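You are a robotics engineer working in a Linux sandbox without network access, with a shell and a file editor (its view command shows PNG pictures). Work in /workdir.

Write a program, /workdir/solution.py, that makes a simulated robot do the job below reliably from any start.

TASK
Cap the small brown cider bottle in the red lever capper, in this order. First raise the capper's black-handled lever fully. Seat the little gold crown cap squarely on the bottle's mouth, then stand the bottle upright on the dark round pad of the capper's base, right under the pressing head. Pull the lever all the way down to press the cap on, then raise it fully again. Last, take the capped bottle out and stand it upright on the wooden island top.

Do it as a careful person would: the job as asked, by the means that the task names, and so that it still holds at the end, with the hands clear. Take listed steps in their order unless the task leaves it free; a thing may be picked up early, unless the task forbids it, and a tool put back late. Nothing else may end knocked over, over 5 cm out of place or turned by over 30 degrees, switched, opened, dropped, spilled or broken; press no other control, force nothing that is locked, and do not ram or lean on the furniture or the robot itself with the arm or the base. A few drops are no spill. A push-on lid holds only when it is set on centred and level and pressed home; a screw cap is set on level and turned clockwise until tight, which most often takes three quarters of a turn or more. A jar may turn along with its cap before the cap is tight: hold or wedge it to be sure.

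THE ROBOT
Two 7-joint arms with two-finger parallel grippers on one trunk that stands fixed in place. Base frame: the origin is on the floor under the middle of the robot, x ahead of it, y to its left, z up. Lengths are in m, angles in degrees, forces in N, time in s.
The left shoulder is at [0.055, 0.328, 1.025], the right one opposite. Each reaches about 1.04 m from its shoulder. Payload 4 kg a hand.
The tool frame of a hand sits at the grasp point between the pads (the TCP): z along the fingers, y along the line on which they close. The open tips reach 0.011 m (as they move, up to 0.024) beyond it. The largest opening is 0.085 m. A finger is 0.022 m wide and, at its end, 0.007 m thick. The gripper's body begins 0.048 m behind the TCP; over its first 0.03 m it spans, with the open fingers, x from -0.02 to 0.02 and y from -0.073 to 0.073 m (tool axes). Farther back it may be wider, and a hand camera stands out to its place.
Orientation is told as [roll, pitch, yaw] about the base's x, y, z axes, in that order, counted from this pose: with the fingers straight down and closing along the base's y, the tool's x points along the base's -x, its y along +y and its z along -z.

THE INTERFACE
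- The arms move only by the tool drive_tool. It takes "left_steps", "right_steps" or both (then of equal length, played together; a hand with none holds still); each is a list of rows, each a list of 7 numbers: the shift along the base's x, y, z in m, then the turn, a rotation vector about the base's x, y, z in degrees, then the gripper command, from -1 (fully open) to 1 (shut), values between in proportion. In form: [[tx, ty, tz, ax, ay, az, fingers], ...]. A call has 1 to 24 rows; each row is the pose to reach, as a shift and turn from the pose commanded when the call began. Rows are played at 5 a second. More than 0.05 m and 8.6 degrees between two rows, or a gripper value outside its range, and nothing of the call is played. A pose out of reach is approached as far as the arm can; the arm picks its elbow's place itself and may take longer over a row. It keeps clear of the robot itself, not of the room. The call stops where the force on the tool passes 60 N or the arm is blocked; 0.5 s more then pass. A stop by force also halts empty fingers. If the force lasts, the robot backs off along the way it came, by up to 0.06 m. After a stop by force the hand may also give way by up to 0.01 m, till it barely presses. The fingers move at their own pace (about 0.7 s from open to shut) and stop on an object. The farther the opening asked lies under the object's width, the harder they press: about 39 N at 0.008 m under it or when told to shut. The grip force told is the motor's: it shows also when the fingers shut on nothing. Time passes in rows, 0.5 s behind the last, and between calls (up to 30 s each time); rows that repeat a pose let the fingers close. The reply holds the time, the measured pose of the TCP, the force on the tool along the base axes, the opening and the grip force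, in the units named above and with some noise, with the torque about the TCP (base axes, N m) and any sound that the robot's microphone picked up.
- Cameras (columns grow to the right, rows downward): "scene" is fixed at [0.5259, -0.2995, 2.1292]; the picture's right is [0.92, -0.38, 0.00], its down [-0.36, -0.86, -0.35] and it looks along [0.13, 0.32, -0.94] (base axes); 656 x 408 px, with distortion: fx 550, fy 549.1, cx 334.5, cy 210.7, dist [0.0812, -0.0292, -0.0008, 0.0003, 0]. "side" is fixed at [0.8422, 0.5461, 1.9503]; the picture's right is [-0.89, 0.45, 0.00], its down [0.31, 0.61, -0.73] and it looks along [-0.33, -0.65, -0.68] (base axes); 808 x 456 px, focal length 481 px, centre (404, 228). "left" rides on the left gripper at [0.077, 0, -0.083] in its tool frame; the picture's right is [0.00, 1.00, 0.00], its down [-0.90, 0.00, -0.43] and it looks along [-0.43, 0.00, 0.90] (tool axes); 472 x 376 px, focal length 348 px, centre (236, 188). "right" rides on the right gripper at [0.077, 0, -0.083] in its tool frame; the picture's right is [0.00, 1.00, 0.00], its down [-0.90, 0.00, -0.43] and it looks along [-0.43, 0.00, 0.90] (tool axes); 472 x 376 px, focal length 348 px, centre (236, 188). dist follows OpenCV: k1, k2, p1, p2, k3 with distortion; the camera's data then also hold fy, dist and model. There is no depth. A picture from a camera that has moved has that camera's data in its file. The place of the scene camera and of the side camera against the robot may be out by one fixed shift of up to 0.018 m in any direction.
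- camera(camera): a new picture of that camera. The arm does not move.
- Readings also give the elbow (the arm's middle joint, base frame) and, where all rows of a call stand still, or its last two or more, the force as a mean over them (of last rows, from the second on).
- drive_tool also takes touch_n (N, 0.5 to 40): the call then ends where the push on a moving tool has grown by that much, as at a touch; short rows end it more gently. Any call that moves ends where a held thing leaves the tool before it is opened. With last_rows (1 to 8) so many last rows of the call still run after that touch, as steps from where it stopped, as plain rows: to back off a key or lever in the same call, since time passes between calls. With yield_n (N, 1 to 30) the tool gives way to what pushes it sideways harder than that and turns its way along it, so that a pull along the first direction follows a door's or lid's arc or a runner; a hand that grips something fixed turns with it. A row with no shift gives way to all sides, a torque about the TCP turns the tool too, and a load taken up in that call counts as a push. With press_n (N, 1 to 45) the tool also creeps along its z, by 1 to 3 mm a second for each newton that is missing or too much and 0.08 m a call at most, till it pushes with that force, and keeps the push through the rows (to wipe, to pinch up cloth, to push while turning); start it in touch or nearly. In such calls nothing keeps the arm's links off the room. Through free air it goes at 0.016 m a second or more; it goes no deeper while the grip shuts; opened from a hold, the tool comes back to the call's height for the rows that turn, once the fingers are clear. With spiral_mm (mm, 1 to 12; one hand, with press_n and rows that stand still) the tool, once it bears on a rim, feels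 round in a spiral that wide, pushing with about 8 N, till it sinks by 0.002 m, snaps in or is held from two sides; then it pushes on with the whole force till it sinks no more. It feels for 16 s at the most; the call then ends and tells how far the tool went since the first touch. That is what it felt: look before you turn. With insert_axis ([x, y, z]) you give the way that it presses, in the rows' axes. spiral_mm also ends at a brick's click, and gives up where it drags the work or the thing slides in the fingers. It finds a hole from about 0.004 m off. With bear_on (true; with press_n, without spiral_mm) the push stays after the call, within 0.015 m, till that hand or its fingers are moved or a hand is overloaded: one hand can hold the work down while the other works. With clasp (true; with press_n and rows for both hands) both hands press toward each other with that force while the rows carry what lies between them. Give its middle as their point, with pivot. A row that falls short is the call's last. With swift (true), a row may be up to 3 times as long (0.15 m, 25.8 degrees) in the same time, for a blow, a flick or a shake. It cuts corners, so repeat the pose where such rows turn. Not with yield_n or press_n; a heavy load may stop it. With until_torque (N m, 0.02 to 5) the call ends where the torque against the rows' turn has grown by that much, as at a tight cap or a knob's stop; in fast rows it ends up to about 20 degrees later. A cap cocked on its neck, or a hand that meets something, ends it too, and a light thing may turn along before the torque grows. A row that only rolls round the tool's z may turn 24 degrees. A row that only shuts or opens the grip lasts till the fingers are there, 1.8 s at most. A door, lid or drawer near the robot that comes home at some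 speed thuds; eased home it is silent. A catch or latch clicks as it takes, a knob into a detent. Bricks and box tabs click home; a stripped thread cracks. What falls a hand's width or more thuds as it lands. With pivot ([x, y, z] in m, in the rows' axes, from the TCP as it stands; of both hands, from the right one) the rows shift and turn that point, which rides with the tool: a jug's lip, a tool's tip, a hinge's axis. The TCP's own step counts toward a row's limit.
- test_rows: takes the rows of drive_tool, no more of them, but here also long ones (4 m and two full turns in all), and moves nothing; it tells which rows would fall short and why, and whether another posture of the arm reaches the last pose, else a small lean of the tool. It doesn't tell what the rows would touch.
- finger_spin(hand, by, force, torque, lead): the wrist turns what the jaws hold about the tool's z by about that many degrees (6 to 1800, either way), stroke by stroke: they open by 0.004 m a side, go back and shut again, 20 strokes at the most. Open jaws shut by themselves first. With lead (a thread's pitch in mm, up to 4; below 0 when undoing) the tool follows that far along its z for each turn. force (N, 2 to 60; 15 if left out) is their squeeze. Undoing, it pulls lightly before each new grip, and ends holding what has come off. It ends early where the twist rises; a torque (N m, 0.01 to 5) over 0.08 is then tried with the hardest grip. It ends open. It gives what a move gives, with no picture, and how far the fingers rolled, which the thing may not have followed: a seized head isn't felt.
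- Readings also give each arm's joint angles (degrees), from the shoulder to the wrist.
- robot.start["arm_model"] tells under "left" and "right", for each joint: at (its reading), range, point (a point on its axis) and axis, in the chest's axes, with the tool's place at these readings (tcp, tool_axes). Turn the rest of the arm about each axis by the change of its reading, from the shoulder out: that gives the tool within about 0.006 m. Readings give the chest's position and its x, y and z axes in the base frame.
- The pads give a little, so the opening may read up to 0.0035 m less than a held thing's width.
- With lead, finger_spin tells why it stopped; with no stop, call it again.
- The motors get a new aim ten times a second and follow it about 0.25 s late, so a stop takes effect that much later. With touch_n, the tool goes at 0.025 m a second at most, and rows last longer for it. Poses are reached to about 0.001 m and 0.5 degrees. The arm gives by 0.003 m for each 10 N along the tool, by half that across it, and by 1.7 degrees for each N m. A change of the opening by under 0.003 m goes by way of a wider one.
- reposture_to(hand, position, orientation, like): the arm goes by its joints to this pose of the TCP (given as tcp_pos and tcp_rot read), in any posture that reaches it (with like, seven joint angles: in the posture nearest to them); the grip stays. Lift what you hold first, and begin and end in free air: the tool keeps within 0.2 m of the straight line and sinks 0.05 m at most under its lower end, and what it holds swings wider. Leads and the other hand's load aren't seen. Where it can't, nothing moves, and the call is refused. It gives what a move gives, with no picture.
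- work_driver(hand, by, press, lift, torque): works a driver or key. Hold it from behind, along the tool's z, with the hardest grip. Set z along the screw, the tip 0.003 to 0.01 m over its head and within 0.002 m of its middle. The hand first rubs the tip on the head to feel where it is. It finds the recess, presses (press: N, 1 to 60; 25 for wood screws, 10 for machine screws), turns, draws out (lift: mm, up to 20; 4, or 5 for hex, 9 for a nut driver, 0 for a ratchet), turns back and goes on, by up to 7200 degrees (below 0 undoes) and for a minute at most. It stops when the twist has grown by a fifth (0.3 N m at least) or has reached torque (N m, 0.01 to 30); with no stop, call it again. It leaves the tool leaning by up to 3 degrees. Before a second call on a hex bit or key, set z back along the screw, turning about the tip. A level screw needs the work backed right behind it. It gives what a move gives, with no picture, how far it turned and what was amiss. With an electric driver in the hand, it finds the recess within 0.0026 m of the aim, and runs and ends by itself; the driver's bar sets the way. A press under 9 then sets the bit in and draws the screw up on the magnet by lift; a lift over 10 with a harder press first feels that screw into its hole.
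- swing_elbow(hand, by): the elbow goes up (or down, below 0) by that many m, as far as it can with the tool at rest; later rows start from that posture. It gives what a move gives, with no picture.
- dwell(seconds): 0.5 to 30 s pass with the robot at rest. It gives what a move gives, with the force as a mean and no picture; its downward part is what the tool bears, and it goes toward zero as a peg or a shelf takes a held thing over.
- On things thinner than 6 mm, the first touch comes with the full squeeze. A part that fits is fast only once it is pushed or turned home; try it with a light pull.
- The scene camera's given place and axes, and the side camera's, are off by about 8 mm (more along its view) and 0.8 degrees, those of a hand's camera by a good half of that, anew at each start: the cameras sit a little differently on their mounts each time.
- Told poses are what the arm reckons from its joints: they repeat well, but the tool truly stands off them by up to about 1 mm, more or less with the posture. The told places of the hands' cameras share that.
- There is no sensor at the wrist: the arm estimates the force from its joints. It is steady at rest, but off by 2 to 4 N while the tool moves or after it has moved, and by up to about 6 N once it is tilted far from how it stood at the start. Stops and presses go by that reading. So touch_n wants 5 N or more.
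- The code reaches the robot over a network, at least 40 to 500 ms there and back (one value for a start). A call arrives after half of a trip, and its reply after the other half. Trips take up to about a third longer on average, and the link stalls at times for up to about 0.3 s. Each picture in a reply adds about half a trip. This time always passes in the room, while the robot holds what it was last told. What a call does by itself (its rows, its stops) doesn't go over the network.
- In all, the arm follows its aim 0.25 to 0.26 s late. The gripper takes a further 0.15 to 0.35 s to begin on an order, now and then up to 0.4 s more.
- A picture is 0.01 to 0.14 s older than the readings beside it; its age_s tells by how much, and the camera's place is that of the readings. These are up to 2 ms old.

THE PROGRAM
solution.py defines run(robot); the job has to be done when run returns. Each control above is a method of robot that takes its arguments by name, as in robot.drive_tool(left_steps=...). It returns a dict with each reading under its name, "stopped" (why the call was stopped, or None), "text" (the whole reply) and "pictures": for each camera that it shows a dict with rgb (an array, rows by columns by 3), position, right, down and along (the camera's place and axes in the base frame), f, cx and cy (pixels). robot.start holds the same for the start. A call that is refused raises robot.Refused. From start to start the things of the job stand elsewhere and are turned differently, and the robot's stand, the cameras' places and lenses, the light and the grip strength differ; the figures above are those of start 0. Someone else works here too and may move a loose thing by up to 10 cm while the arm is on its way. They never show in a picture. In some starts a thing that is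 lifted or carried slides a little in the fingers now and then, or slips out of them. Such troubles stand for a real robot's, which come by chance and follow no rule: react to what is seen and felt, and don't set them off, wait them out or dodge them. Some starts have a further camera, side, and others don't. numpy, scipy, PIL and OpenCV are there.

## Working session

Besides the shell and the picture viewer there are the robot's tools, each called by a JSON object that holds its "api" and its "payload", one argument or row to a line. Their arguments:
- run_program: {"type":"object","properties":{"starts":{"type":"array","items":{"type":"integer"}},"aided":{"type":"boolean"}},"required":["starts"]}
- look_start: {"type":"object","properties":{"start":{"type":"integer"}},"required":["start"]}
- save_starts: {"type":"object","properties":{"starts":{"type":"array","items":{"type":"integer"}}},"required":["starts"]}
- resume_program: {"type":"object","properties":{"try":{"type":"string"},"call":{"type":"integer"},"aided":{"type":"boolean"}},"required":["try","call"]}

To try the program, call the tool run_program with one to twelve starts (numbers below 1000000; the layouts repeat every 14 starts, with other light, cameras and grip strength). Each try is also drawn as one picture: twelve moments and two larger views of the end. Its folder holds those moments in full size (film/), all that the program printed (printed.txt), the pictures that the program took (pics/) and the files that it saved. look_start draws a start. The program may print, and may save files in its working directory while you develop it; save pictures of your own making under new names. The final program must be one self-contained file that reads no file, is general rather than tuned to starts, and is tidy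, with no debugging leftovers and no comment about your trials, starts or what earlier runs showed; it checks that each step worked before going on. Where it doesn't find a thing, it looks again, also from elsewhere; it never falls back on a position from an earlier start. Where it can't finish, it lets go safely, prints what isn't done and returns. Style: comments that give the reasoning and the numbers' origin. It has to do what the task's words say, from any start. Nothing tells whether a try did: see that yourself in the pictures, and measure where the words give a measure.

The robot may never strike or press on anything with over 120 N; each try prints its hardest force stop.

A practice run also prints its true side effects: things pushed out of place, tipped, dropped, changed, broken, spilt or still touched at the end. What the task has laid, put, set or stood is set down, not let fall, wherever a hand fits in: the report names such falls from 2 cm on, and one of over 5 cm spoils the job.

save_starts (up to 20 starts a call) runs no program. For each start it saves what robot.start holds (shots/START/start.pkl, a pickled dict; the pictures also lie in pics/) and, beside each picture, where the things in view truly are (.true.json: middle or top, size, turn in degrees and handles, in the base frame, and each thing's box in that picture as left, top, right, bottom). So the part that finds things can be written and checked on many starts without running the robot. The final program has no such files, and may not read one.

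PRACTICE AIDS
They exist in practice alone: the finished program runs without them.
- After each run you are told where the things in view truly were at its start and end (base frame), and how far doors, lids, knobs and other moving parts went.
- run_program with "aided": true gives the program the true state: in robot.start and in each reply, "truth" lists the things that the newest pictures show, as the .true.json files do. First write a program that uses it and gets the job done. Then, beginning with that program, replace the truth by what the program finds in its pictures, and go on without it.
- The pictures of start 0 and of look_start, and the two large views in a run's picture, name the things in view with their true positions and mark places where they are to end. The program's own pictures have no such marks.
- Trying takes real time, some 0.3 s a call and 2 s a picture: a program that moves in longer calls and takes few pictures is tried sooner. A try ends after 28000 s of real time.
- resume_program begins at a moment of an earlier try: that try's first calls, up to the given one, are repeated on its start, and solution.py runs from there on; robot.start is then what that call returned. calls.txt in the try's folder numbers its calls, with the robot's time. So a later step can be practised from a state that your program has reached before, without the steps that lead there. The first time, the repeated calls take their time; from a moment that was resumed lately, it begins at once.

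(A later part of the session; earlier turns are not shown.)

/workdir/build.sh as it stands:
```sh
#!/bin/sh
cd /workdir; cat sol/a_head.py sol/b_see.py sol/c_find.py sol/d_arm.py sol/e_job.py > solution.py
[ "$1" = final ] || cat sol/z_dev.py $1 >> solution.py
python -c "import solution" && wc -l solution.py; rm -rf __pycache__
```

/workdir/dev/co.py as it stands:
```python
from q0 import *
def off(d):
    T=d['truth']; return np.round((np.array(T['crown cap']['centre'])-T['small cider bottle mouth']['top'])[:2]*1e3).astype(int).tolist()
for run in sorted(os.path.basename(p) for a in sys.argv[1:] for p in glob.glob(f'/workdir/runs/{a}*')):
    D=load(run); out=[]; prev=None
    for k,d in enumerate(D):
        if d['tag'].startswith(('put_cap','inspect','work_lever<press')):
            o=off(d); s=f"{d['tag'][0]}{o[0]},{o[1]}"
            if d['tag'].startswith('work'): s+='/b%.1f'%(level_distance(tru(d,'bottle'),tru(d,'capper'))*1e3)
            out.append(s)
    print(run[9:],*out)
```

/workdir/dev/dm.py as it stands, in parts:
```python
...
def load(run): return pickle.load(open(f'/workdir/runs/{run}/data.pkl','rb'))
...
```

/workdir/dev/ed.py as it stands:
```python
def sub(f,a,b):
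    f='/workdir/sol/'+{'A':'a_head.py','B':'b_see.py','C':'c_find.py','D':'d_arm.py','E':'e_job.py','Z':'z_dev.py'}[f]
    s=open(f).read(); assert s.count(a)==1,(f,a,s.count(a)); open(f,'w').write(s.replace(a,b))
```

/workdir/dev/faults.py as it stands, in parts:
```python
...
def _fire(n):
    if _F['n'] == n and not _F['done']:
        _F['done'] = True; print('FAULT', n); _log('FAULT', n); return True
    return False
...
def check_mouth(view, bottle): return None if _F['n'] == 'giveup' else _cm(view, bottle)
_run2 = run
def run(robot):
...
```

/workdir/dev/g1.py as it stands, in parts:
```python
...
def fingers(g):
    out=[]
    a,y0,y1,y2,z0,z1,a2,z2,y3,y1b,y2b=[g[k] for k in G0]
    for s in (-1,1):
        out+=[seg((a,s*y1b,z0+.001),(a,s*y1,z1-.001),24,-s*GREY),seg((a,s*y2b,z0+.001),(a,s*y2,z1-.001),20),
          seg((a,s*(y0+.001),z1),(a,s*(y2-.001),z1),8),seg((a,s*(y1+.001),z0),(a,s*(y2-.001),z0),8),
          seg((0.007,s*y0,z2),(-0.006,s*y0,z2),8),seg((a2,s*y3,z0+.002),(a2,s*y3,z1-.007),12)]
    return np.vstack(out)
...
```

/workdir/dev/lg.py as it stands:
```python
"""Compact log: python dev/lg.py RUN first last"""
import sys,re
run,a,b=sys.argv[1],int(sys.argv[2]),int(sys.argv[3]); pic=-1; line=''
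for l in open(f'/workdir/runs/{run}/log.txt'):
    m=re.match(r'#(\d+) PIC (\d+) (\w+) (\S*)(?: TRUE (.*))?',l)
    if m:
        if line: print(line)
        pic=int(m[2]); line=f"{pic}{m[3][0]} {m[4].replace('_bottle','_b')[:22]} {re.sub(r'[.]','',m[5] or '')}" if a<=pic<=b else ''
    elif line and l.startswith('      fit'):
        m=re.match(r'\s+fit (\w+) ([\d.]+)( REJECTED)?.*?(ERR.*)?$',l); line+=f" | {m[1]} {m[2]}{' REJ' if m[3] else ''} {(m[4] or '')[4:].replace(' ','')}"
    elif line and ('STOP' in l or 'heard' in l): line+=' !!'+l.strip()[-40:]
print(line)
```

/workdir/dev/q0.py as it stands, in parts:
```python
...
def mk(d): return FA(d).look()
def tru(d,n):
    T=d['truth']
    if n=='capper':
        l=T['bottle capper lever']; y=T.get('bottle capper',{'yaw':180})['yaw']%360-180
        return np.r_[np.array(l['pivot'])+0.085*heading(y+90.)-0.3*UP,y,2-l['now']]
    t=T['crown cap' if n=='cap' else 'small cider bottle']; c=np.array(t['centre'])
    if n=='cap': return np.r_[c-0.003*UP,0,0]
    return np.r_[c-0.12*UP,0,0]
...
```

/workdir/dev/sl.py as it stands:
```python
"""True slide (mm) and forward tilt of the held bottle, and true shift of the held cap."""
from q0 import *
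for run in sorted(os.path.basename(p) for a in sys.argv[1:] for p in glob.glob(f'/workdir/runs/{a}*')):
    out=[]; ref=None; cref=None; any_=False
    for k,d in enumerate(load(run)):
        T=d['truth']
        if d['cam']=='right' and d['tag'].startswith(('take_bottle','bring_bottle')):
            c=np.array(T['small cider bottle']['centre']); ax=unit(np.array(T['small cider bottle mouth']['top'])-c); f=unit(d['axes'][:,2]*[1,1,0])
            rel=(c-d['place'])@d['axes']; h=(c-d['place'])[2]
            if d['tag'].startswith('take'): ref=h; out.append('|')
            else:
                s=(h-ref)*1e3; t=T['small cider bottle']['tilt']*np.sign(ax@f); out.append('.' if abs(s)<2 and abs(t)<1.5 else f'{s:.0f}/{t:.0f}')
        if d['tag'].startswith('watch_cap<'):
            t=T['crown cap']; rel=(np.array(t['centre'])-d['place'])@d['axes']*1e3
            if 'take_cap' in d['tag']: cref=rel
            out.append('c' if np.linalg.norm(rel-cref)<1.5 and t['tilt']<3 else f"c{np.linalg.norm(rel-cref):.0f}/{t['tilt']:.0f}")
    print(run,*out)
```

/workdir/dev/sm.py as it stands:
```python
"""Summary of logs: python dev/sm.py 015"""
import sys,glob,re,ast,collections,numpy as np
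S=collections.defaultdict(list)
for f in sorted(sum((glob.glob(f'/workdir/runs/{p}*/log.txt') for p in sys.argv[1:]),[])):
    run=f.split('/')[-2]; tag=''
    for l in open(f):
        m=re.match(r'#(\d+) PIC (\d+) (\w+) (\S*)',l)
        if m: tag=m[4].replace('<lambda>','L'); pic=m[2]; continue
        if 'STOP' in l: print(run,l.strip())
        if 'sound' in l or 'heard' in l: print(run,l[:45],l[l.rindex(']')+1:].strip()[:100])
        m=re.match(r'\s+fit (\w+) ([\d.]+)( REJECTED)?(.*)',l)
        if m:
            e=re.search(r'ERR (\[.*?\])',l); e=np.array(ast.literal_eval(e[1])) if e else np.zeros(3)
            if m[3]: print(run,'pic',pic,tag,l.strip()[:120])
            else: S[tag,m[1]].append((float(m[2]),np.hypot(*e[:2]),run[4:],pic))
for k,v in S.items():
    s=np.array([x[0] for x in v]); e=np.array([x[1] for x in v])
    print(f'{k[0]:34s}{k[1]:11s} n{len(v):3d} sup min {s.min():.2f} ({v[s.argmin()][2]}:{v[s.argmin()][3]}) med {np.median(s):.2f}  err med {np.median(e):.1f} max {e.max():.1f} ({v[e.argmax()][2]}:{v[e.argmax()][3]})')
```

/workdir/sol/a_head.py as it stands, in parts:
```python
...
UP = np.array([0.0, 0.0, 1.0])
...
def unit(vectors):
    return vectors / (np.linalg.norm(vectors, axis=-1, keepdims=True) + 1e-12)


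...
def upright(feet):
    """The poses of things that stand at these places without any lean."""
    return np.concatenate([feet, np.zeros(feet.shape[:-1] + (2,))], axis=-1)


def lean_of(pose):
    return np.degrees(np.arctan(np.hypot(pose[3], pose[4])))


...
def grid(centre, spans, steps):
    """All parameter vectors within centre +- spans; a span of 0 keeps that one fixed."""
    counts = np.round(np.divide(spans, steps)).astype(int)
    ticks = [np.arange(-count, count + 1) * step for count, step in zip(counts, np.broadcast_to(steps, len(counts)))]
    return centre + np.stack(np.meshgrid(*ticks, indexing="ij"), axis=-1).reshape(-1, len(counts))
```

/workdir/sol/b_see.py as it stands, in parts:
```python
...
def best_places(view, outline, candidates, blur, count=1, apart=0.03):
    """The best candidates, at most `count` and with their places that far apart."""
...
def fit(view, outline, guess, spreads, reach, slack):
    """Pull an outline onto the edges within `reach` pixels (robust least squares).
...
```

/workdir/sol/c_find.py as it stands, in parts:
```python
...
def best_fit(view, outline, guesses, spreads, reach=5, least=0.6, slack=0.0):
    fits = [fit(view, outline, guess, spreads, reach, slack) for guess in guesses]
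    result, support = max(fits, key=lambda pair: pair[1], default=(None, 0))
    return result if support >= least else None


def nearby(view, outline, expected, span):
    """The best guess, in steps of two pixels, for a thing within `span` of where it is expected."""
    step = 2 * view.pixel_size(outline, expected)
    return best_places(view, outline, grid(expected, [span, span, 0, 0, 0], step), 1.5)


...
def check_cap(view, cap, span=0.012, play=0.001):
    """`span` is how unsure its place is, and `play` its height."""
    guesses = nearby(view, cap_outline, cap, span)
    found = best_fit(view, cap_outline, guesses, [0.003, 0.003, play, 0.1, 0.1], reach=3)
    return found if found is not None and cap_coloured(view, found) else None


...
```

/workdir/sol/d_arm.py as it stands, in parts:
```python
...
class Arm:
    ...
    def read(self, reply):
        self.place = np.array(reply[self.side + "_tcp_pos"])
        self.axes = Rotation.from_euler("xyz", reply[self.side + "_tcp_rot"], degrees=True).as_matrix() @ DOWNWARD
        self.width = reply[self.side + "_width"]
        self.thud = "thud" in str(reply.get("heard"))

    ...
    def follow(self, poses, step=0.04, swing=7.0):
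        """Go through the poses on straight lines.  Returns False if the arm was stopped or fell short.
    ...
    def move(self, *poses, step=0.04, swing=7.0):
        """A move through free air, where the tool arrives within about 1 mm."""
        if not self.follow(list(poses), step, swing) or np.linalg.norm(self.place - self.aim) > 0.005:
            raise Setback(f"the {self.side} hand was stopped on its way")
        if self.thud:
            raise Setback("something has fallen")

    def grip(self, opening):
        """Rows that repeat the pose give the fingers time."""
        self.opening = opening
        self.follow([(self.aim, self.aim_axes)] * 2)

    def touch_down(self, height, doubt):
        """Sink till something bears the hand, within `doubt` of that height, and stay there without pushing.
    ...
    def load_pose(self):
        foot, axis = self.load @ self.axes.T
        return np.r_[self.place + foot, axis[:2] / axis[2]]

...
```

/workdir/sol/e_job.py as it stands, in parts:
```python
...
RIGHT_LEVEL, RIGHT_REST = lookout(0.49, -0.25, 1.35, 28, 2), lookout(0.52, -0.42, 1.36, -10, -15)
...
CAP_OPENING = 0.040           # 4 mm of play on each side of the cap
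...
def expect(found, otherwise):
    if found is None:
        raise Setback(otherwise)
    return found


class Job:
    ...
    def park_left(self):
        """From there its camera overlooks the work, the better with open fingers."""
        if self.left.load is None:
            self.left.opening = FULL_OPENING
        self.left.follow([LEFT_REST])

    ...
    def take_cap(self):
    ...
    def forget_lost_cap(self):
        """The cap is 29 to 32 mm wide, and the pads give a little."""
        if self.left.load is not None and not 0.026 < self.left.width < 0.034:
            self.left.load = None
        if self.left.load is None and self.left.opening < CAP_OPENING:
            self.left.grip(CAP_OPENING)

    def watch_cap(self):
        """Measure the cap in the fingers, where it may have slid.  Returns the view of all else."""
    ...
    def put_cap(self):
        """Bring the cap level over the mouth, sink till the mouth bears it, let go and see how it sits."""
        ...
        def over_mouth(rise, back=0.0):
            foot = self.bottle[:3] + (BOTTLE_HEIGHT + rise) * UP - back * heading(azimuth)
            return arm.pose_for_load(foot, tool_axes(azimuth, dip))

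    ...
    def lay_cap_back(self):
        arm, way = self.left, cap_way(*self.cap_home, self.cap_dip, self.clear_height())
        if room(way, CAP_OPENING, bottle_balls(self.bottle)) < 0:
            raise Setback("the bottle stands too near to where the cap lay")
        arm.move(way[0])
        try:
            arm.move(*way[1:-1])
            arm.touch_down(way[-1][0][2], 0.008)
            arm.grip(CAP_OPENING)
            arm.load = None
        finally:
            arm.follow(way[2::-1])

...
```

View /tmp/s.png

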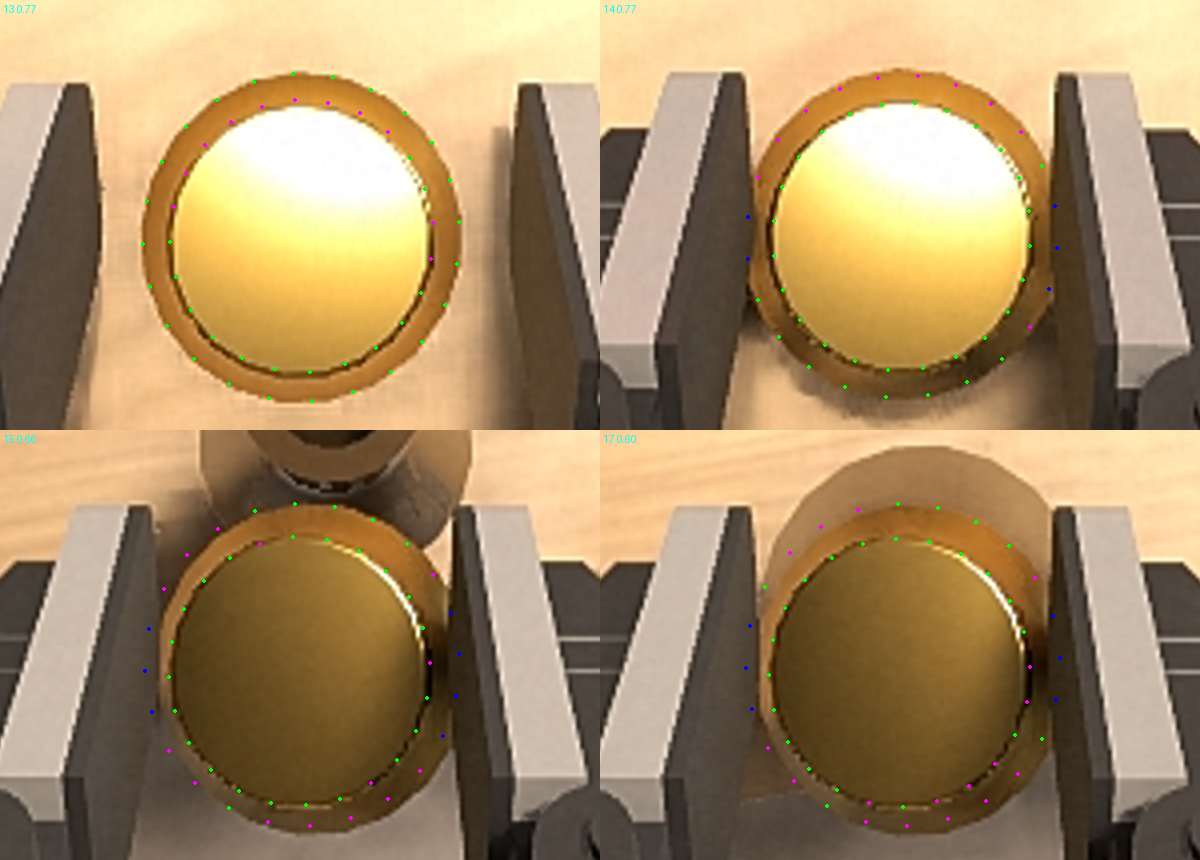

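```bash
cd /workdir/dev; cat > q17.py <<'EOF'
from q0 import *
n=0
for run in sorted(os.path.basename(p) for a in ('014','015','016','017','018','019','021','022','023') for p in glob.glob(f'/workdir/runs/{a}*')):
    try: D=load(run)
    except Exception: continue
    out=[]; big=False
    for k,d in enumerate(D):
        if d['cam']!='left' or 'crown cap' not in d['truth']: continue
        t=d['truth']['crown cap']; f=unit(d['axes'][:,2]*[1,1,0]); B=np.column_stack([f,np.cross(UP,f),UP]); rel=(np.array(t['centre'])-d['place'])@B*1e3
        if d['tag'].startswith('watch_cap<'):
            if 'take_cap' in d['tag']: cref=rel; n+=1
            s=rel-cref; big|= (1.8<np.linalg.norm(s)<20 or 3<=t['tilt']<40)
            out.append(f"({s[0]:.0f},{s[1]:.0f},{s[2]:.0f})/{t['tilt']} w{d['width']*1e3:.1f} s{d['fits'][0][1]:.2f}")
    if big: print(run,*out)
print(n)
D=load('023_start310')
for k in (14,15,16,17):
    d=D[k]; v=mk(d); r=d['fits'][0][2]
    res=sorted(((round(s,2),np.degrees(x[3:]).round(1).tolist(),((x-r)[:3]*1e3).round(1).tolist()) for a in (-.2,0,.2) for b in (-.2,0,.2) for g in nearby(v,cap_outline,np.r_[r[:3],a,b],0.004) for x,s in [fit(v,cap_outline,g,[0.003,0.003,0.002,0.1,0.1],3,0)]),reverse=True)
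    print(k,res[:3])
EOF
python q17.py
```

```text
014_start154 (0,0,0)/0 w30.7 s1.00 (1,1,-0)/4 w30.7 s0.86 (1,-0,0)/4 w30.7 s0.85 (0,1,0)/0 w30.7 s0.76
015_start200 (0,0,0)/0 w30.0 s0.95 (-0,-1,-1)/0 w30.0 s0.93 (-0,-0,-1)/0 w30.0 s0.85 (-0,-1,-2)/0 w30.0 s0.78
015_start201 (0,0,0)/0 w29.6 s0.79 (2,1,1)/0 w29.6 s0.78 (2,-0,1)/0 w29.6 s0.75 (3,-1,0)/0 w29.6 s0.78 (1,0,2)/0 w29.6 s0.92 (2,0,1)/0 w29.6 s0.85 (1,-0,1)/0 w29.6 s0.82 (2,1,0)/0 w29.6 s0.87
015_start203 (0,0,0)/0 w29.9 s0.81 (-1,2,-0)/0 w29.2 s0.87 (-1,1,-1)/0 w29.2 s0.82 (-1,1,-1)/0 w29.2 s0.79
016_start201 (0,0,0)/0 w29.6 s0.79 (2,-0,2)/0 w29.6 s0.82 (2,0,2)/0 w29.6 s0.78 (2,-1,1)/0 w29.6 s0.78
017_start214 (0,0,0)/0 w30.4 s0.98 (-1,-0,-1)/0 w30.4 s0.90 (-1,-0,-1)/0 w30.4 s0.88 (-1,-1,-2)/0 w30.4 s0.83
017_start217 (0,0,0)/0 w30.4 s0.81 (-2,0,-1)/2 w29.7 s0.80 (-2,0,-1)/2 w29.7 s0.90 (-1,-1,-2)/2 w29.7 s0.88
018_start228 (0,0,0)/0 w30.3 s0.93 (0,0,1)/0 w30.3 s0.85 (-0,-0,1)/0 w30.3 s0.90 (-2,0,-1)/3 w29.6 s0.78
019_start225 (-0,-1,-2)/0 w29.6 s0.72 (-0,-1,-1)/0 w29.6 s0.90 (-0,-1,-2)/0 w29.6 s0.82 (-0,-1,-1)/0 w29.6 s0.85
019_start226 (0,1,-1)/0 w30.8 s0.79
019_start228 (0,0,-2)/1 w30.3 s0.85 (2,-0,-2)/1 w29.6 s0.88 (0,-0,-2)/1 w29.6 s0.87 (1,0,-2)/1 w29.6 s0.79
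019_start230 (0,1,0)/0 w30.7 s0.98 (-0,0,-1)/1 w30.7 s0.90 (-1,-1,-1)/1 w30.7 s0.95 (-2,1,-1)/8 w30.0 s0.78 (-2,-0,-3)/1 w29.6 s0.88 (-2,-0,-3)/1 w29.2 s0.88 (-2,-0,-3)/2 w29.2 s0.92 (-2,1,-3)/2 w29.2 s0.95 (-2,0,-2)/2 w29.2 s0.85 (-3,1,-2)/2 w29.2 s0.87 (-3,0,-3)/2 w29.2 s0.95 (-3,-0,-3)/2 w29.2 s0.90
019_start231 (-0,-0,-1)/0 w30.0 s0.88 (-1,0,-1)/0 w29.6 s0.87 (-1,0,-3)/0 w29.6 s0.88 (-1,0,-3)/0 w29.6 s0.88
019_start233 (-0,0,-1)/0 w30.4 s0.74 (-1,1,-1)/0 w30.0 s0.95 (-0,0,-1)/0 w30.0 s0.93 (-1,-0,-1)/0 w30.0 s0.90
019_start234 (0,-0,-1)/0 w29.6 s0.82 (0,-0,-1)/0 w29.6 s0.92 (0,1,-2)/0 w29.6 s0.93 (0,-0,-2)/0 w29.6 s0.88 (-0,-0,-0)/0 w29.6 s0.85 (1,-0,-1)/0 w29.6 s0.95 (0,0,-0)/0 w29.6 s0.92 (-0,-0,-1)/0 w29.6 s0.79
019_start235 (-0,1,-0)/1 w30.4 s0.90 (1,-0,-1)/1 w29.6 s0.90 (1,0,-0)/1 w29.6 s0.92 (1,-0,-2)/1 w29.6 s0.87
021_start236 (0,0,0)/0 w29.6 s0.86 (0,-0,-4)/1 w29.6 s0.83 (0,0,-4)/1 w29.6 s0.88 (0,0,-3)/1 w29.6 s0.76
021_start237 (0,0,0)/0 w29.6 s0.98 (-0,0,1)/1 w29.6 s0.92 (-1,1,0)/0 w29.6 s0.87 (-1,2,-1)/0 w29.6 s0.88
021_start246 (0,0,0)/0 w30.0 s0.71 (1,-1,-1)/0 w30.0 s0.85 (1,-2,-1)/0 w30.0 s0.90 (1,-1,-1)/0 w30.0 s0.82
022_start252 (0,0,1)/1 w30.7 s0.82 (0,0,0)/1 w30.7 s0.74 (-0,1,1)/1 w30.7 s0.93 (-1,-0,0)/1 w30.7 s0.90 (-1,-0,-0)/0 w30.7 s0.90 (-1,0,-0)/1 w30.7 s0.86 (-2,-0,0)/1 w30.7 s0.83 (-2,0,-0)/1 w30.7 s0.90 (-2,-0,-1)/1 w30.7 s0.90 (-2,0,-0)/1 w30.7 s0.76 (-2,-0,-1)/1 w30.7 s0.77 (-1,0,0)/1 w30.7 s0.72
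022_start254 (-2,0,0)/0 w30.7 s0.79 (-0,1,-0)/0 w30.7 s0.88 (0,0,0)/0 w30.7 s0.86 (-1,-0,0)/0 w30.7 s0.83
023_start310 (0,0,0)/0 w30.8 s0.77 (-0,-0,-1)/11 w29.9 s0.66 (-0,1,-1)/11 w29.9 s0.63 (-0,-0,-0)/11 w29.9 s0.60
61
14 [(np.float64(0.81), [0.6, -0.3], [0.2, -0.3, 0.5]), (np.float64(0.8), [2.3, 10.5], [0.0, -1.0, -0.2]), (np.float64(0.74), [5.3, -4.5], [-0.3, 0.3, -1.2])]
15 [(np.float64(0.98), [3.5, 9.1], [-0.3, -0.6, 0.9]), (np.float64(0.98), [3.4, 10.6], [-0.3, -0.8, 1.8]), (np.float64(0.95), [3.4, 10.5], [-0.3, -0.7, 1.7])]
16 [(np.float64(1.0), [2.8, 9.8], [-0.4, -0.6, 1.2]), (np.float64(0.98), [3.7, 10.9], [-0.3, -0.6, 1.2]), (np.float64(0.95), [6.4, 10.2], [-0.3, -0.6, 0.5])]
17 [(np.float64(0.98), [2.6, 10.5], [-0.4, -0.7, 1.9]), (np.float64(0.93), [4.1, 11.2], [-0.4, -0.7, 1.4]), (np.float64(0.9), [6.2, 10.3], [-0.4, -0.6, 1.1])]
```

```bash
cd /workdir/dev; cat > q18.py <<'EOF'
from q0 import *
import time
R=[]; rng=np.random.default_rng(0)
for run in sorted(os.path.basename(p) for a in ('014_start154','017','018','019_start23','021','023') for p in glob.glob(f'/workdir/runs/{a}*')):
    D=load(run)
    for k,d in enumerate(D):
        if d['tag'].startswith('watch_cap<') and d['fits'] and d['fits'][0][2] is not None and d['truth']['crown cap']['tilt']<40 and 0.026<d['width']<0.034:
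            v=mk(d); r=d['fits'][0][2]; t=tru(d,'cap'); g0=np.r_[r[:3]+rng.normal(0,0.0007,3),0,0]; row=dict(run=run,k=k,tilt=d['truth']['crown cap']['tilt'])
            g=nearby(v,cap_outline,g0,0.008)[0]; sp=[0.003,0.003,0.002,0.1,0.1]
            L=[[0,0,0,a,b] for a,b in ((0,0),(.17,0),(-.17,0),(0,.17),(0,-.17))]
            row['cur']=[fit(v,cap_outline,g,sp,3,0)]
            row['r6']=[fit(v,cap_outline,g,sp,6,0)]
            row['multi']=[fit(v,cap_outline,g+l,sp,3,0) for l in L]
            row['multi6']=[fit(v,cap_outline,g+l,sp,5,0) for l in L]
            C=grid(g,[0.001,0.001,0,0.3,0.3],[0.0005,0.0005,1,0.06,0.06])
            row['grid']=[fit(v,cap_outline,best_places(v,cap_outline,C,1.5)[0],sp,3,0)]
            row['grid1']=[fit(v,cap_outline,best_places(v,cap_outline,C,1.0)[0],sp,3,0)]
            row['both']=row['cur']+row['grid']
            R.append(row)
pickle.dump(R,open('/tmp/q18.pkl','wb'))
for name in ('cur','r6','multi','multi6','grid','grid1','both'):
    b=[max(r[name],key=lambda p:p[1]) for r in R]; lv=np.array([r['tilt']<2 for r in R]); S=np.array([x[1] for x in b]); Ln=np.array([lean_of(x[0]) for x in b])
    print(name,lv.sum(),'level: sup',np.percentile(S[lv],[0,10,50]).round(2),'lean',np.percentile(Ln[lv],[50,90,98,100]).round(1),'tilted:',[(r['tilt'],round(float(l)),round(float(s),2)) for r,l,s in zip(R,Ln,S) if r['tilt']>3])
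EOF
time python q18.py
```

```text
cur 197 level: sup [0.64 0.74 0.85] lean [1.5 3.4 4.9 5.8] tilted: [(4, 4, 0.9), (4, 2, 0.86), (8, 2, 0.73), (11, 2, 0.6), (11, 3, 0.66), (11, 3, 0.63)]
r6 197 level: sup [0.62 0.76 0.86] lean [ 1.7  3.3  4.1 11.5] tilted: [(4, 4, 0.9), (4, 0, 0.83), (8, 6, 0.88), (11, 9, 0.93), (11, 9, 0.93), (11, 10, 0.88)]
multi 197 level: sup [0.79 0.81 0.9 ] lean [2.9 4.8 6.5 9.2] tilted: [(4, 4, 0.98), (4, 4, 0.93), (8, 9, 0.95), (11, 11, 0.95), (11, 10, 1.0), (11, 9, 0.93)]
multi6 197 level: sup [0.75 0.83 0.9 ] lean [2.7 4.3 5.5 9.5] tilted: [(4, 3, 0.95), (4, 3, 0.98), (8, 9, 0.95), (11, 12, 0.98), (11, 12, 0.98), (11, 10, 0.98)]
grid 197 level: sup [0.55 0.64 0.79] lean [ 4.5 20.  24.8 26.1] tilted: [(4, 4, 0.9), (4, 4, 1.0), (8, 10, 0.95), (11, 13, 0.98), (11, 12, 0.95), (11, 15, 0.88)]
grid1 197 level: sup [0.56 0.74 0.83] lean [ 3.9  5.3 15.3 18.6] tilted: [(4, 0, 0.86), (4, 3, 0.88), (8, 9, 0.9), (11, 13, 0.98), (11, 11, 0.93), (11, 11, 0.98)]
both 197 level: sup [0.64 0.76 0.86] lean [ 2.2  4.5 13.1 15. ] tilted: [(4, 4, 0.9), (4, 4, 1.0), (8, 10, 0.95), (11, 13, 0.98), (11, 12, 0.95), (11, 15, 0.88)]
real	0m36.412s
user	0m36.047s
sys	0m0.540s
```

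```bash
cd /workdir/dev; python - <<'EOF'
from ed import sub
sub('A','''class Trouble(Exception):''','''class BadGrip(Setback):
    """The cap is held, but so that it may fall out at any moment."""


class Trouble(Exception):''')
sub('C','''def is_bare(view, spot):''','''def check_held_cap(view, cap):
    """It can slide and roll in the fingers.

    From above, a lean of 10 degrees shifts its top by only 1 mm against its rim, and
    a level outline half fits that too.  So the fit also starts from such a lean each way.
    """
    guess, = nearby(view, cap_outline, cap, 0.008)
    leans = np.radians(10) * np.eye(5)[3:]
    guesses = [guess, *(guess + leans), *(guess - leans)]
    return best_fit(view, cap_outline, guesses, [0.003, 0.003, 0.002, 0.1, 0.1], least=0.55)


def is_bare(view, spot):''')
sub('E','''        cap = expect(check_cap(view, before, span=0.008, play=0.002), "the cap can't be seen in the fingers")
        # Its lean is seen only to 4 degrees.
''','''        cap = check_held_cap(view, before)
        if cap is None:
            raise BadGrip("the cap can't be made out in the fingers")
        # Its lean is seen only to 5 degrees, so smaller changes don't count.
''')
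sub('E','''        self.right.move(RIGHT_REST)
        if self.left.load is None:
            self.take_cap()
        if self.left.load is not None:
            self.put_cap()
        self.park_left()
''','''        self.right.move(RIGHT_REST)
        self.forget_lost_cap()
        try:
            if self.left.load is None:
                self.take_cap()
            if self.left.load is not None:
                self.put_cap()
        except BadGrip:
            self.lay_cap_back()
            raise
        self.park_left()
''')
EOF
cd ..; ./build.sh; sed -n '/def take_cap/,/def judge_cap/p' sol/e_job.py
```

```text
1489 solution.py
    def take_cap(self):
        arm = self.left
        cap = self.seek_cap() if self.cap is None else self.cap
        plan = self.plan_cap_grip(cap, self.bottle)
        self.cap = None
        if plan is None:
            self.make_room("the cap", lambda spot: self.plan_cap_grip(cap, spot) is not None)
            return
        on_bottle = cap[2] > self.capper[2] + BOTTLE_HEIGHT / 2
        way = cap_way(cap, *plan, self.clear_height())
        arm.opening = CAP_OPENING
        arm.move(way[0])
        try:
            for stop in (1, 2):
                arm.move(way[stop])
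                cap = expect(check_cap(arm.look(), cap), "the cap is not where it was")
                way = cap_way(cap, *plan, self.clear_height())
            grip, axes = way[-1]
            arm.move((grip + 0.01 * UP, axes))
            if on_bottle:
                arm.move((grip + 0.002 * UP, axes), step=0.005)
            else:
                # The table is felt for; the tips then need 1 mm for their swing forward as they close.
                arm.touch_down(grip[2], 0.005)
                arm.shift(0.001 * UP)
            seen = expect(check_cap(arm.look(), cap, span=0.004), "the cap is not between the fingers")
            if level_distance(seen, cap) > 0.003:  # of the 4 mm of play
                raise Setback("the cap is not in the middle between the fingers")
            arm.grip(CAP_SQUEEZE)
            arm.hold(upright(seen[:3]))
            self.cap_dip = plan[1]
            if not on_bottle:
                self.cap_home = seen, plan[0]
            arm.move((arm.aim + 0.02 * UP, axes), step=0.01)
            self.watch_cap()
        finally:
            self.forget_lost_cap()
            arm.follow(way[2::-1])

    def forget_lost_cap(self):
        """The cap is 29 to 32 mm wide, and the pads give a little."""
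        if self.left.load is not None and not 0.026 < self.left.width < 0.034:
            self.left.load = None
        if self.left.load is None and self.left.opening < CAP_OPENING:
            self.left.grip(CAP_OPENING)

    def watch_cap(self):
        """Measure the cap in the fingers, where it may have slid.  Returns the view of all else."""
        self.forget_lost_cap()
        expect(self.left.load, "the cap is not in the fingers")
        view, before = self.left.look(), self.left.load_pose()
        cap = check_held_cap(view, before)
        if cap is None:
            raise BadGrip("the cap can't be made out in the fingers")
        # Its lean is seen only to 5 degrees, so smaller changes don't count.
        self.left.hold(cap if lean_of(cap - before) > 6 else np.r_[cap[:3], before[3:]])
        view.hide_round(cap, [CAP_RIM, CAP_TOP])
        return view

    def put_cap(self):
        """Bring the cap level over the mouth, sink till the mouth bears it, let go and see how it sits."""
        arm, dip = self.left, self.cap_dip
        if not self.reaches_mouth(self.bottle, dip):
            self.make_room("the bottle's mouth", lambda spot: self.reaches_mouth(spot, dip))
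            return
        azimuth = self.easy_azimuth(self.bottle)

        def over_mouth(rise, back=0.0):
            foot = self.bottle[:3] + (BOTTLE_HEIGHT + rise) * UP - back * heading(azimuth)
            return arm.pose_for_load(foot, tool_axes(azimuth, dip))

        try:
            # The cap is held 35 mm short of the mouth, so that one picture shows both.
            for rise, step in ((0.055, 0.04), (0.015, 0.02)):
                arm.move(over_mouth(rise, 0.035), step=step)
                view = self.watch_cap()
                self.bottle = expect(check_mouth(view, self.bottle), "the bottle's mouth is not where it was")
            arm.move(over_mouth(0.009), step=0.02)
            self.watch_cap()
            arm.move(over_mouth(0.007))
            arm.touch_down(over_mouth(0)[0][2], 0.006)
            cap = upright(arm.load_pose()[:3])
            arm.grip(CAP_OPENING + 0.01)
            arm.load = None
            arm.move((arm.aim + 0.02 * UP, arm.aim_axes), step=0.01)
            view = arm.look()
            cap = expect(check_cap(view, cap, play=0), "the cap did not stay on the mouth")
            self.judge_cap(view, cap, self.bottle)
        finally:
            self.forget_lost_cap()
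            arm.follow([(at_height(arm.aim, self.clear_height()), arm.aim_axes)])

    def judge_cap(self, view, cap, bottle):
```

```bash
cd /workdir/dev; python - <<'EOF'
from ed import sub
sub('E','''        try:
            if self.left.load is None:
                self.take_cap()
            if self.left.load is not None:
                self.put_cap()
        except BadGrip:
            self.lay_cap_back()
            raise
        self.park_left()
''','''        if self.left.load is None:
            self.take_cap()
        if self.left.load is not None:
            try:
                self.put_cap()
            except BadGrip:
                self.lay_cap_back()
                raise
        self.park_left()
''')
sub('E','''            self.watch_cap()
        finally:
            self.forget_lost_cap()
            arm.follow(way[2::-1])
''','''            self.watch_cap()
        except BadGrip:
            self.set_cap_down(grip[2], CAP_OPENING)
            raise
        finally:
            self.forget_lost_cap()
            arm.follow(way[2::-1])

    def set_cap_down(self, height, opening):
        """Sink till the cap is borne, with the TCP at about that height, and let go.  Returns where it lies."""
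        arm = self.left
        arm.touch_down(height, 0.007)  # it can have slid by most of its 6 mm
        cap = upright(arm.load_pose()[:3])
        arm.grip(opening)
        arm.load = None
        return cap
''')
sub('E','''            arm.touch_down(over_mouth(0)[0][2], 0.006)
            cap = upright(arm.load_pose()[:3])
            arm.grip(CAP_OPENING + 0.01)
            arm.load = None
''','''            cap = self.set_cap_down(over_mouth(0)[0][2], CAP_OPENING + 0.01)
''')
sub('E','''            arm.touch_down(way[-1][0][2], 0.008)
            arm.grip(CAP_OPENING)
            arm.load = None
''','''            self.set_cap_down(way[-1][0][2], CAP_OPENING)
''')
s=open('faults.py').read()
s=s.replace("_run2 = run","""_ch = check_held_cap
def check_held_cap(view, cap):
    if _fire('badgrip_low') or cap[2] > 1.0 and _fire('badgrip_high'): return None
    return _ch(view, cap)
_run2 = run""")
open('faults.py','w').write(s)
EOF
cd ..; cat > /tmp/f.py <<'EOF'
FAULTS={0:'badgrip_low',1:'badgrip_high'}
EOF
cat dev/faults.py >> /tmp/f.py; ./build.sh /tmp/f.py
```

```text
1554 solution.py
```

{"api": "run_program", "payload": {
  "starts": [310,322,323],
  "aided": true
}}

```text
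start 310: the program ran to its end; ended at 205 s after 164 calls; force stops 0; side effects: none; picture: runs/024_start310/film.png
truly, at the start (base frame, m): bottle capper lever middle [0.73, -0.067, 1.13], turned to 10.0 degrees (shut -88.0, open 10.0); crown cap middle [0.555, 0.019, 0.863], turned 104.0 degrees; small cider bottle mouth top [0.572, 0.194, 1.1], turned 91.0 degrees; small cider bottle middle [0.572, 0.194, 0.98], turned 91.0 degrees; bottle capper bottle stand top [0.73, -0.144, 0.88], turned -180.0 degrees; bottling island top [0.6, 0.0, 0.86], turned 90.0 degrees
truly, at the end (base frame, m): bottle capper lever middle [0.73, -0.222, 1.325], turned to -88.0 degrees (shut -88.0, open 10.0); crown cap middle [0.607, 0.196, 1.103], turned 114.0 degrees; small cider bottle mouth top [0.606, 0.195, 1.1], turned 89.0 degrees; small cider bottle middle [0.606, 0.195, 0.98], turned 89.0 degrees; bottle capper bottle stand top [0.73, -0.144, 0.88], turned -180.0 degrees; bottling island top [0.6, 0.0, 0.86], turned 90.0 degrees
truly, parts that move: bottle capper lever turns from -88 (shut) to 10 (open) degrees: 10 at the start, -88 to 10 on the way, -88 at the end; cider vat tap turns from 0 (shut) to 60 (open) degrees: 0 at the start, 0 to 0 on the way, 0 at the end; bottling island middle top drawer slides from 0 (shut) to 190 (open) mm: 0 at the start, 0 to 0 on the way, 0 at the end; cider vat lid turns from 0 (shut) to 100 (open) degrees: -0 at the start, -0 to -0 on the way, -0 at the end; bottling island middle middle drawer slides from 0 (shut) to 190 (open) mm: 0 at the start, 0 to 0 on the way, 0 at the end; bottling island right top drawer slides from 0 (shut) to 190 (open) mm: -0 at the start, -0 to -0 on the way, -0 at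 the end

start 322: the program ran to its end; ended at 233 s after 191 calls; force stops 0; side effects: none; picture: runs/024_start322/film.png
truly, at the start (base frame, m): bottle capper lever middle [0.77, -0.033, 1.13], turned to 10.0 degrees (shut -88.0, open 10.0); crown cap middle [0.599, -0.027, 0.863], turned -116.0 degrees; small cider bottle mouth top [0.606, 0.166, 1.1], turned 10.0 degrees; small cider bottle middle [0.606, 0.166, 0.98], turned 10.0 degrees; bottle capper bottle stand top [0.77, -0.11, 0.88], turned -180.0 degrees; bottling island top [0.6, 0.0, 0.86], turned 90.0 degrees
truly, at the end (base frame, m): bottle capper lever middle [0.77, -0.188, 1.325], turned to -88.0 degrees (shut -88.0, open 10.0); crown cap middle [0.607, 0.164, 1.103], turned -108.0 degrees; small cider bottle mouth top [0.608, 0.164, 1.1], turned 6.0 degrees; small cider bottle middle [0.608, 0.164, 0.98], turned 6.0 degrees; bottle capper bottle stand top [0.77, -0.11, 0.88], turned -180.0 degrees; bottling island top [0.6, 0.0, 0.86], turned 90.0 degrees
truly, parts that move: bottle capper lever turns from -88 (shut) to 10 (open) degrees: 10 at the start, -88 to 10 on the way, -88 at the end; cider vat tap turns from 0 (shut) to 60 (open) degrees: 0 at the start, 0 to 0 on the way, 0 at the end; bottling island middle top drawer slides from 0 (shut) to 190 (open) mm: 0 at the start, 0 to 0 on the way, 0 at the end; cider vat lid turns from 0 (shut) to 100 (open) degrees: -0 at the start, -0 to -0 on the way, -0 at the end; bottling island right top drawer slides from 0 (shut) to 190 (open) mm: -0 at the start, -0 to -0 on the way, -0 at the end; bottling island middle middle drawer slides from 0 (shut) to 190 (open) mm: 0 at the start, 0 to 0 on the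 way, 0 at the end
FAULT badgrip_low
Looking again: the cap can't be made out in the fingers.

start 323: the program ran to its end; ended at 247 s after 203 calls; force stops 0; side effects: none; picture: runs/024_start323/film.png
truly, at the start (base frame, m): bottle capper lever middle [0.765, -0.033, 1.13], turned to 10.0 degrees (shut -88.0, open 10.0); crown cap middle [0.564, -0.013, 0.863], turned 150.0 degrees; small cider bottle mouth top [0.587, 0.242, 1.1], turned 86.0 degrees; small cider bottle middle [0.587, 0.242, 0.98], turned 86.0 degrees; bottle capper bottle stand top [0.765, -0.11, 0.88], turned -180.0 degrees; bottling island top [0.6, 0.0, 0.86], turned 90.0 degrees
truly, at the end (base frame, m): bottle capper lever middle [0.765, -0.188, 1.325], turned to -88.0 degrees (shut -88.0, open 10.0); crown cap middle [0.6, 0.252, 1.103], turned 169.0 degrees; small cider bottle mouth top [0.601, 0.253, 1.1], turned 85.0 degrees; small cider bottle middle [0.601, 0.253, 0.98], turned 85.0 degrees; bottle capper bottle stand top [0.765, -0.11, 0.88], turned -180.0 degrees; bottling island top [0.6, 0.0, 0.86], turned 90.0 degrees
truly, parts that move: bottle capper lever turns from -88 (shut) to 10 (open) degrees: 10 at the start, -88 to 10 on the way, -88 at the end; cider vat tap turns from 0 (shut) to 60 (open) degrees: 0 at the start, 0 to 0 on the way, 0 at the end; bottling island middle top drawer slides from 0 (shut) to 190 (open) mm: 0 at the start, 0 to 0 on the way, 0 at the end; cider vat lid turns from 0 (shut) to 100 (open) degrees: -0 at the start, -0 to -0 on the way, -0 at the end; bottling island right top drawer slides from 0 (shut) to 190 (open) mm: -0 at the start, -0 to -0 on the way, -0 at the end; bottling island middle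 middle drawer slides from 0 (shut) to 190 (open) mm: 0 at the start, 0 to 0 on the way, 0 at the end; bottling island left top drawer slides from 0 (shut) to 190 (open) mm: 0 at the start, 0 to 0 on the way, 0 at the end
FAULT badgrip_high
Looking again: the cap can't be made out in the fingers.
```

```bash
cd /workdir; python dev/lg.py 024_start310 13 19 | cut -c1-190; grep -A1 "watch_cap" runs/024_start310/log.txt | grep "fit cap" | cut -c1-120; cd dev; python sl.py 024 | cut -c1-170; python co.py 024; cd ..; python dev/sm.py 023_start30 023_start311 024 | cut -c1-150; python dev/lg.py 024_start323 30 70 | grep -i "look_at\|take_b\|straight" | cut -c1-150
```

```text
13l take_cap<seat_cap b[572 194 860] 0 c[555  19 860] 0 | cap 0.79 [-0.4,-0.4,-0.8]
14l watch_cap<g b[572 194 860] 0 c[555  19 880] 0 | cap 0.88 [-0.4,-0.4,-1.5]
15l watch_cap<g b[572 194 860] 0 c[ 537  201 1157] 0 | cap 0.93 [0.4,-0.4,-1.0] | mouth 1.00 [-0.2,-0.1,1.4]
16l watch_cap<g b[572 194 860] 0 c[ 538  200 1118] 0 | cap 0.93 [-0.1,-0.7,-1.3] | mouth 1.00 [-0.5,-0.2,1.3]
17l watch_cap<g b[572 194 860] 0 c[ 570  193 1111] 0 | cap 0.95 [0.3,0.1,-0.6]
18l put_cap<g b[572 194 860] 0 c[ 572  194 1100] 0 | cap 0.85 [-0.6,-0.1,-1.0]
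19r inspect_b<carry_b b[572 194 860] 0 c[ 572  194 1100] 0 | bottle 1.00 [3.0,2.8,-3.8] | cap 0.85 [2.5,3.0,-3.0]

      fit cap 0.88 [554.6, 18.6, 878.5] [3.1, -2.2] ERR [-0.4, -0.4, -1.5]
      fit cap 0.93 [537.4, 200.6, 1156.0] [1.5, -0.9] ERR [0.4, -0.4, -1.0]
      fit cap 0.93 [537.9, 199.3, 1116.7] [1.9, -1.2] ERR [-0.1, -0.7, -1.3]
      fit cap 0.95 [570.3, 193.1, 1110.4] [1.3, -2.7] ERR [0.3, 0.1, -0.6]
310 p0,0 i0,0 i0,1 w0,1/b2.0 w0,0/b2.0 i0,0 i1,1
322 p-1,0 i-1,0 i0,1 w0,1/b1.0 w0,1/b1.0 i0,1 i-1,0
323 p0,-1 i0,-1 i-1,0 w-1,0/b4.1 w-1,0/b4.1 i-1,0 i-1,-1
023_start306 pic 12 take_cap<seat_cap fit cap 0.30 REJECTED [601.4, 60.6, 859.6] [-0.9, -4.0] ERR [-20.6, -14.4, -0.4]
survey                            finger      n 28 sup min 0.92 (start303:0) med 0.96  err med 0.0 max 0.0 (start300:0)
locate_capper<survey              plate       n 17 sup min 0.95 (start323:16) med 0.97  err med 1.2 max 3.8 (start308:2)
L<survey                          front_edge  n 14 sup min 0.89 (start306:3) med 1.00  err med 0.0 max 0.0 (start300:3)
L<survey                          bottle      n 17 sup min 0.70 (start300:4) med 0.93  err med 2.1 max 7.9 (start323:4)
L<raise_lever                     lever       n 14 sup min 0.57 (start323:5) med 0.66  err med 1.4 max 3.8 (start323:5)
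locate_capper<watch_capper        plate       n 42 sup min 0.76 (start323:6) med 0.90  err med 2.4 max 7.2 (start323:6)
work_lever<raise_lever            lever       n 28 sup min 0.72 (start323:9) med 0.95  err med 1.2 max 5.2 (start323:9)
turn_lever<work_lever             lever       n 28 sup min 0.80 (start303:8) med 1.00  err med 1.0 max 5.4 (start323:44)
finder<seek_cap                   cap         n 17 sup min 0.85 (start301:10) med 1.00  err med 1.2 max 2.5 (start304:10)
take_cap<seat_cap                 cap         n 49 sup min 0.73 (start302:13) med 1.00  err med 0.4 max 1.4 (start309:11)
watch_cap<take_cap                cap         n 11 sup min 0.71 (start308:14) med 0.81  err med 0.4 max 1.0 (start306:19)
watch_cap<put_cap                 cap         n 33 sup min 0.69 (start302:15) med 0.85  err med 0.5 max 1.3 (start306:20)
watch_cap<put_cap                 mouth       n 22 sup min 0.96 (start304:15) med 0.99  err med 0.4 max 1.5 (start309:15)
put_cap<seat_cap                  cap         n 11 sup min 0.73 (start305:18) med 0.79  err med 0.6 max 1.2 (start303:18)
inspect_bottle<carry_bottle       bottle      n 56 sup min 0.77 (start323:41) med 0.92  err med 2.6 max 5.8 (start310:52)
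inspect_bottle<carry_bottle       cap         n 56 sup min 0.81 (start311:19) med 0.92  err med 2.3 max 5.2 (start323:27)
look_at_bottle<carry_bottle       bottle      n 56 sup min 0.71 (start323:48) med 0.89  err med 1.4 max 5.6 (start323:29)
take_bottle<carry_bottle          bottle      n 28 sup min 0.77 (start305:22) med 0.96  err med 0.6 max 5.5 (start323:30)
bring_bottle<put_bottle           bottle      n129 sup min 0.71 (start301:25) med 0.89  err med 0.8 max 5.0 (start308:45)
straighten_bottle<put_bottle      bottle      n 56 sup min 0.77 (start302:31) med 0.89  err med 0.3 max 2.1 (start309:44)
look_at_bottle<put_bottle         bottle      n 28 sup min 0.72 (start311:33) med 0.91  err med 1.3 max 5.2 (start323:59)
look_at_bottle<put_bottle         pad_rim     n 14 sup min 0.79 (start311:33) med 0.92  err med 0.8 max 3.1 (start323:40)
work_lever<press                  lever       n 28 sup min 0.72 (start323:45) med 0.93  err med 1.0 max 5.4 (start323:43)
look_at_bottle<carry_bottle       pad_rim     n 28 sup min 0.64 (start323:48) med 0.92  err med 1.0 max 3.3 (start323:49)
straighten_bottle<bring_bottle    bottle      n  1 sup min 0.93 (start311:24) med 0.93  err med 0.2 max 0.2 (start311:24)
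watch_cap<g                       cap         n 13 sup min 0.86 (start322:24) med 0.93  err med 0.5 max 0.9 (start322:22)
watch_cap<g                       mouth       n  6 sup min 0.98 (start322:22) med 0.99  err med 0.5 max 0.7 (start322:22)
put_cap<g                         cap         n  3 sup min 0.81 (start322:25) med 0.85  err med 0.6 max 0.6 (start323:26)
bring_bottle<g                    bottle      n 34 sup min 0.71 (start323:31) med 0.93  err med 0.7 max 6.7 (start323:31)
30r take_b<carry_b b[587 242 860] 0 c[ 587  241 1100] 0 | bottle 0.81 [4.1,-3.7,5.7]
32l straighten_b<put_b b[588 243 906] 0 c[ 587  242 1146] 0 | bottle 0.82 [-0.6,0,0]
39l straighten_b<put_b b[ 766 -105  906] 0 c[ 764 -104 1146] 0 | bottle 0.84 [-1.8,0,0]
40r look_at_b<put_b b[ 766 -106  880] 0 c[ 765 -106 1120] 0 | bottle 0.77 [1.3,-4.7,4.7] | pad_rim 0.79 [-0.3,-3.1,6.9]
48r look_at_b<carry_b b[ 766 -106  880] 0 c[ 765 -106 1120] 0 | bottle 0.71 [-0.5,-4.0,2.8] | pad_rim 0.64 [-1.0,-1.9,6.9]
49r look_at_b<carry_b b[ 766 -106  880] 0 c[ 765 -106 1120] 0 | bottle 0.82 [1.2,-5.0,4.7] | pad_rim 0.83 [-0.2,-3.3,6.9]
50r take_b<carry_b b[ 766 -106  880] 0 c[ 765 -106 1120] 0 | bottle 0.93 [0.5,-4.4,4.5]
52l straighten_b<put_b b[ 766 -106  907] 0 c[ 765 -105 1147] 0 | bottle 0.80 [-1.9,0,0]
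58l straighten_b<put_b b[601 254 908] 1 c[ 602  253 1147] 1 | bottle 0.96 [-0.3,0,0]
59r look_at_b<put_b b[601 253 860] 0 c[ 600  252 1100] 0 | bottle 0.77 [4.8,-2.1,6.1]Traceback (most recent call last):
  File "/workdir/dev/sl.py", line 16, in <module>
    out.append('c' if np.linalg.norm(rel-cref)<1.5 and t['tilt']<3 else f"c{np.linalg.norm(rel-cref):.0f}/{t['tilt']:.0f}")
                                     ~~~^~~~~
TypeError: unsupported operand type(s) for -: 'float' and 'NoneType'
```

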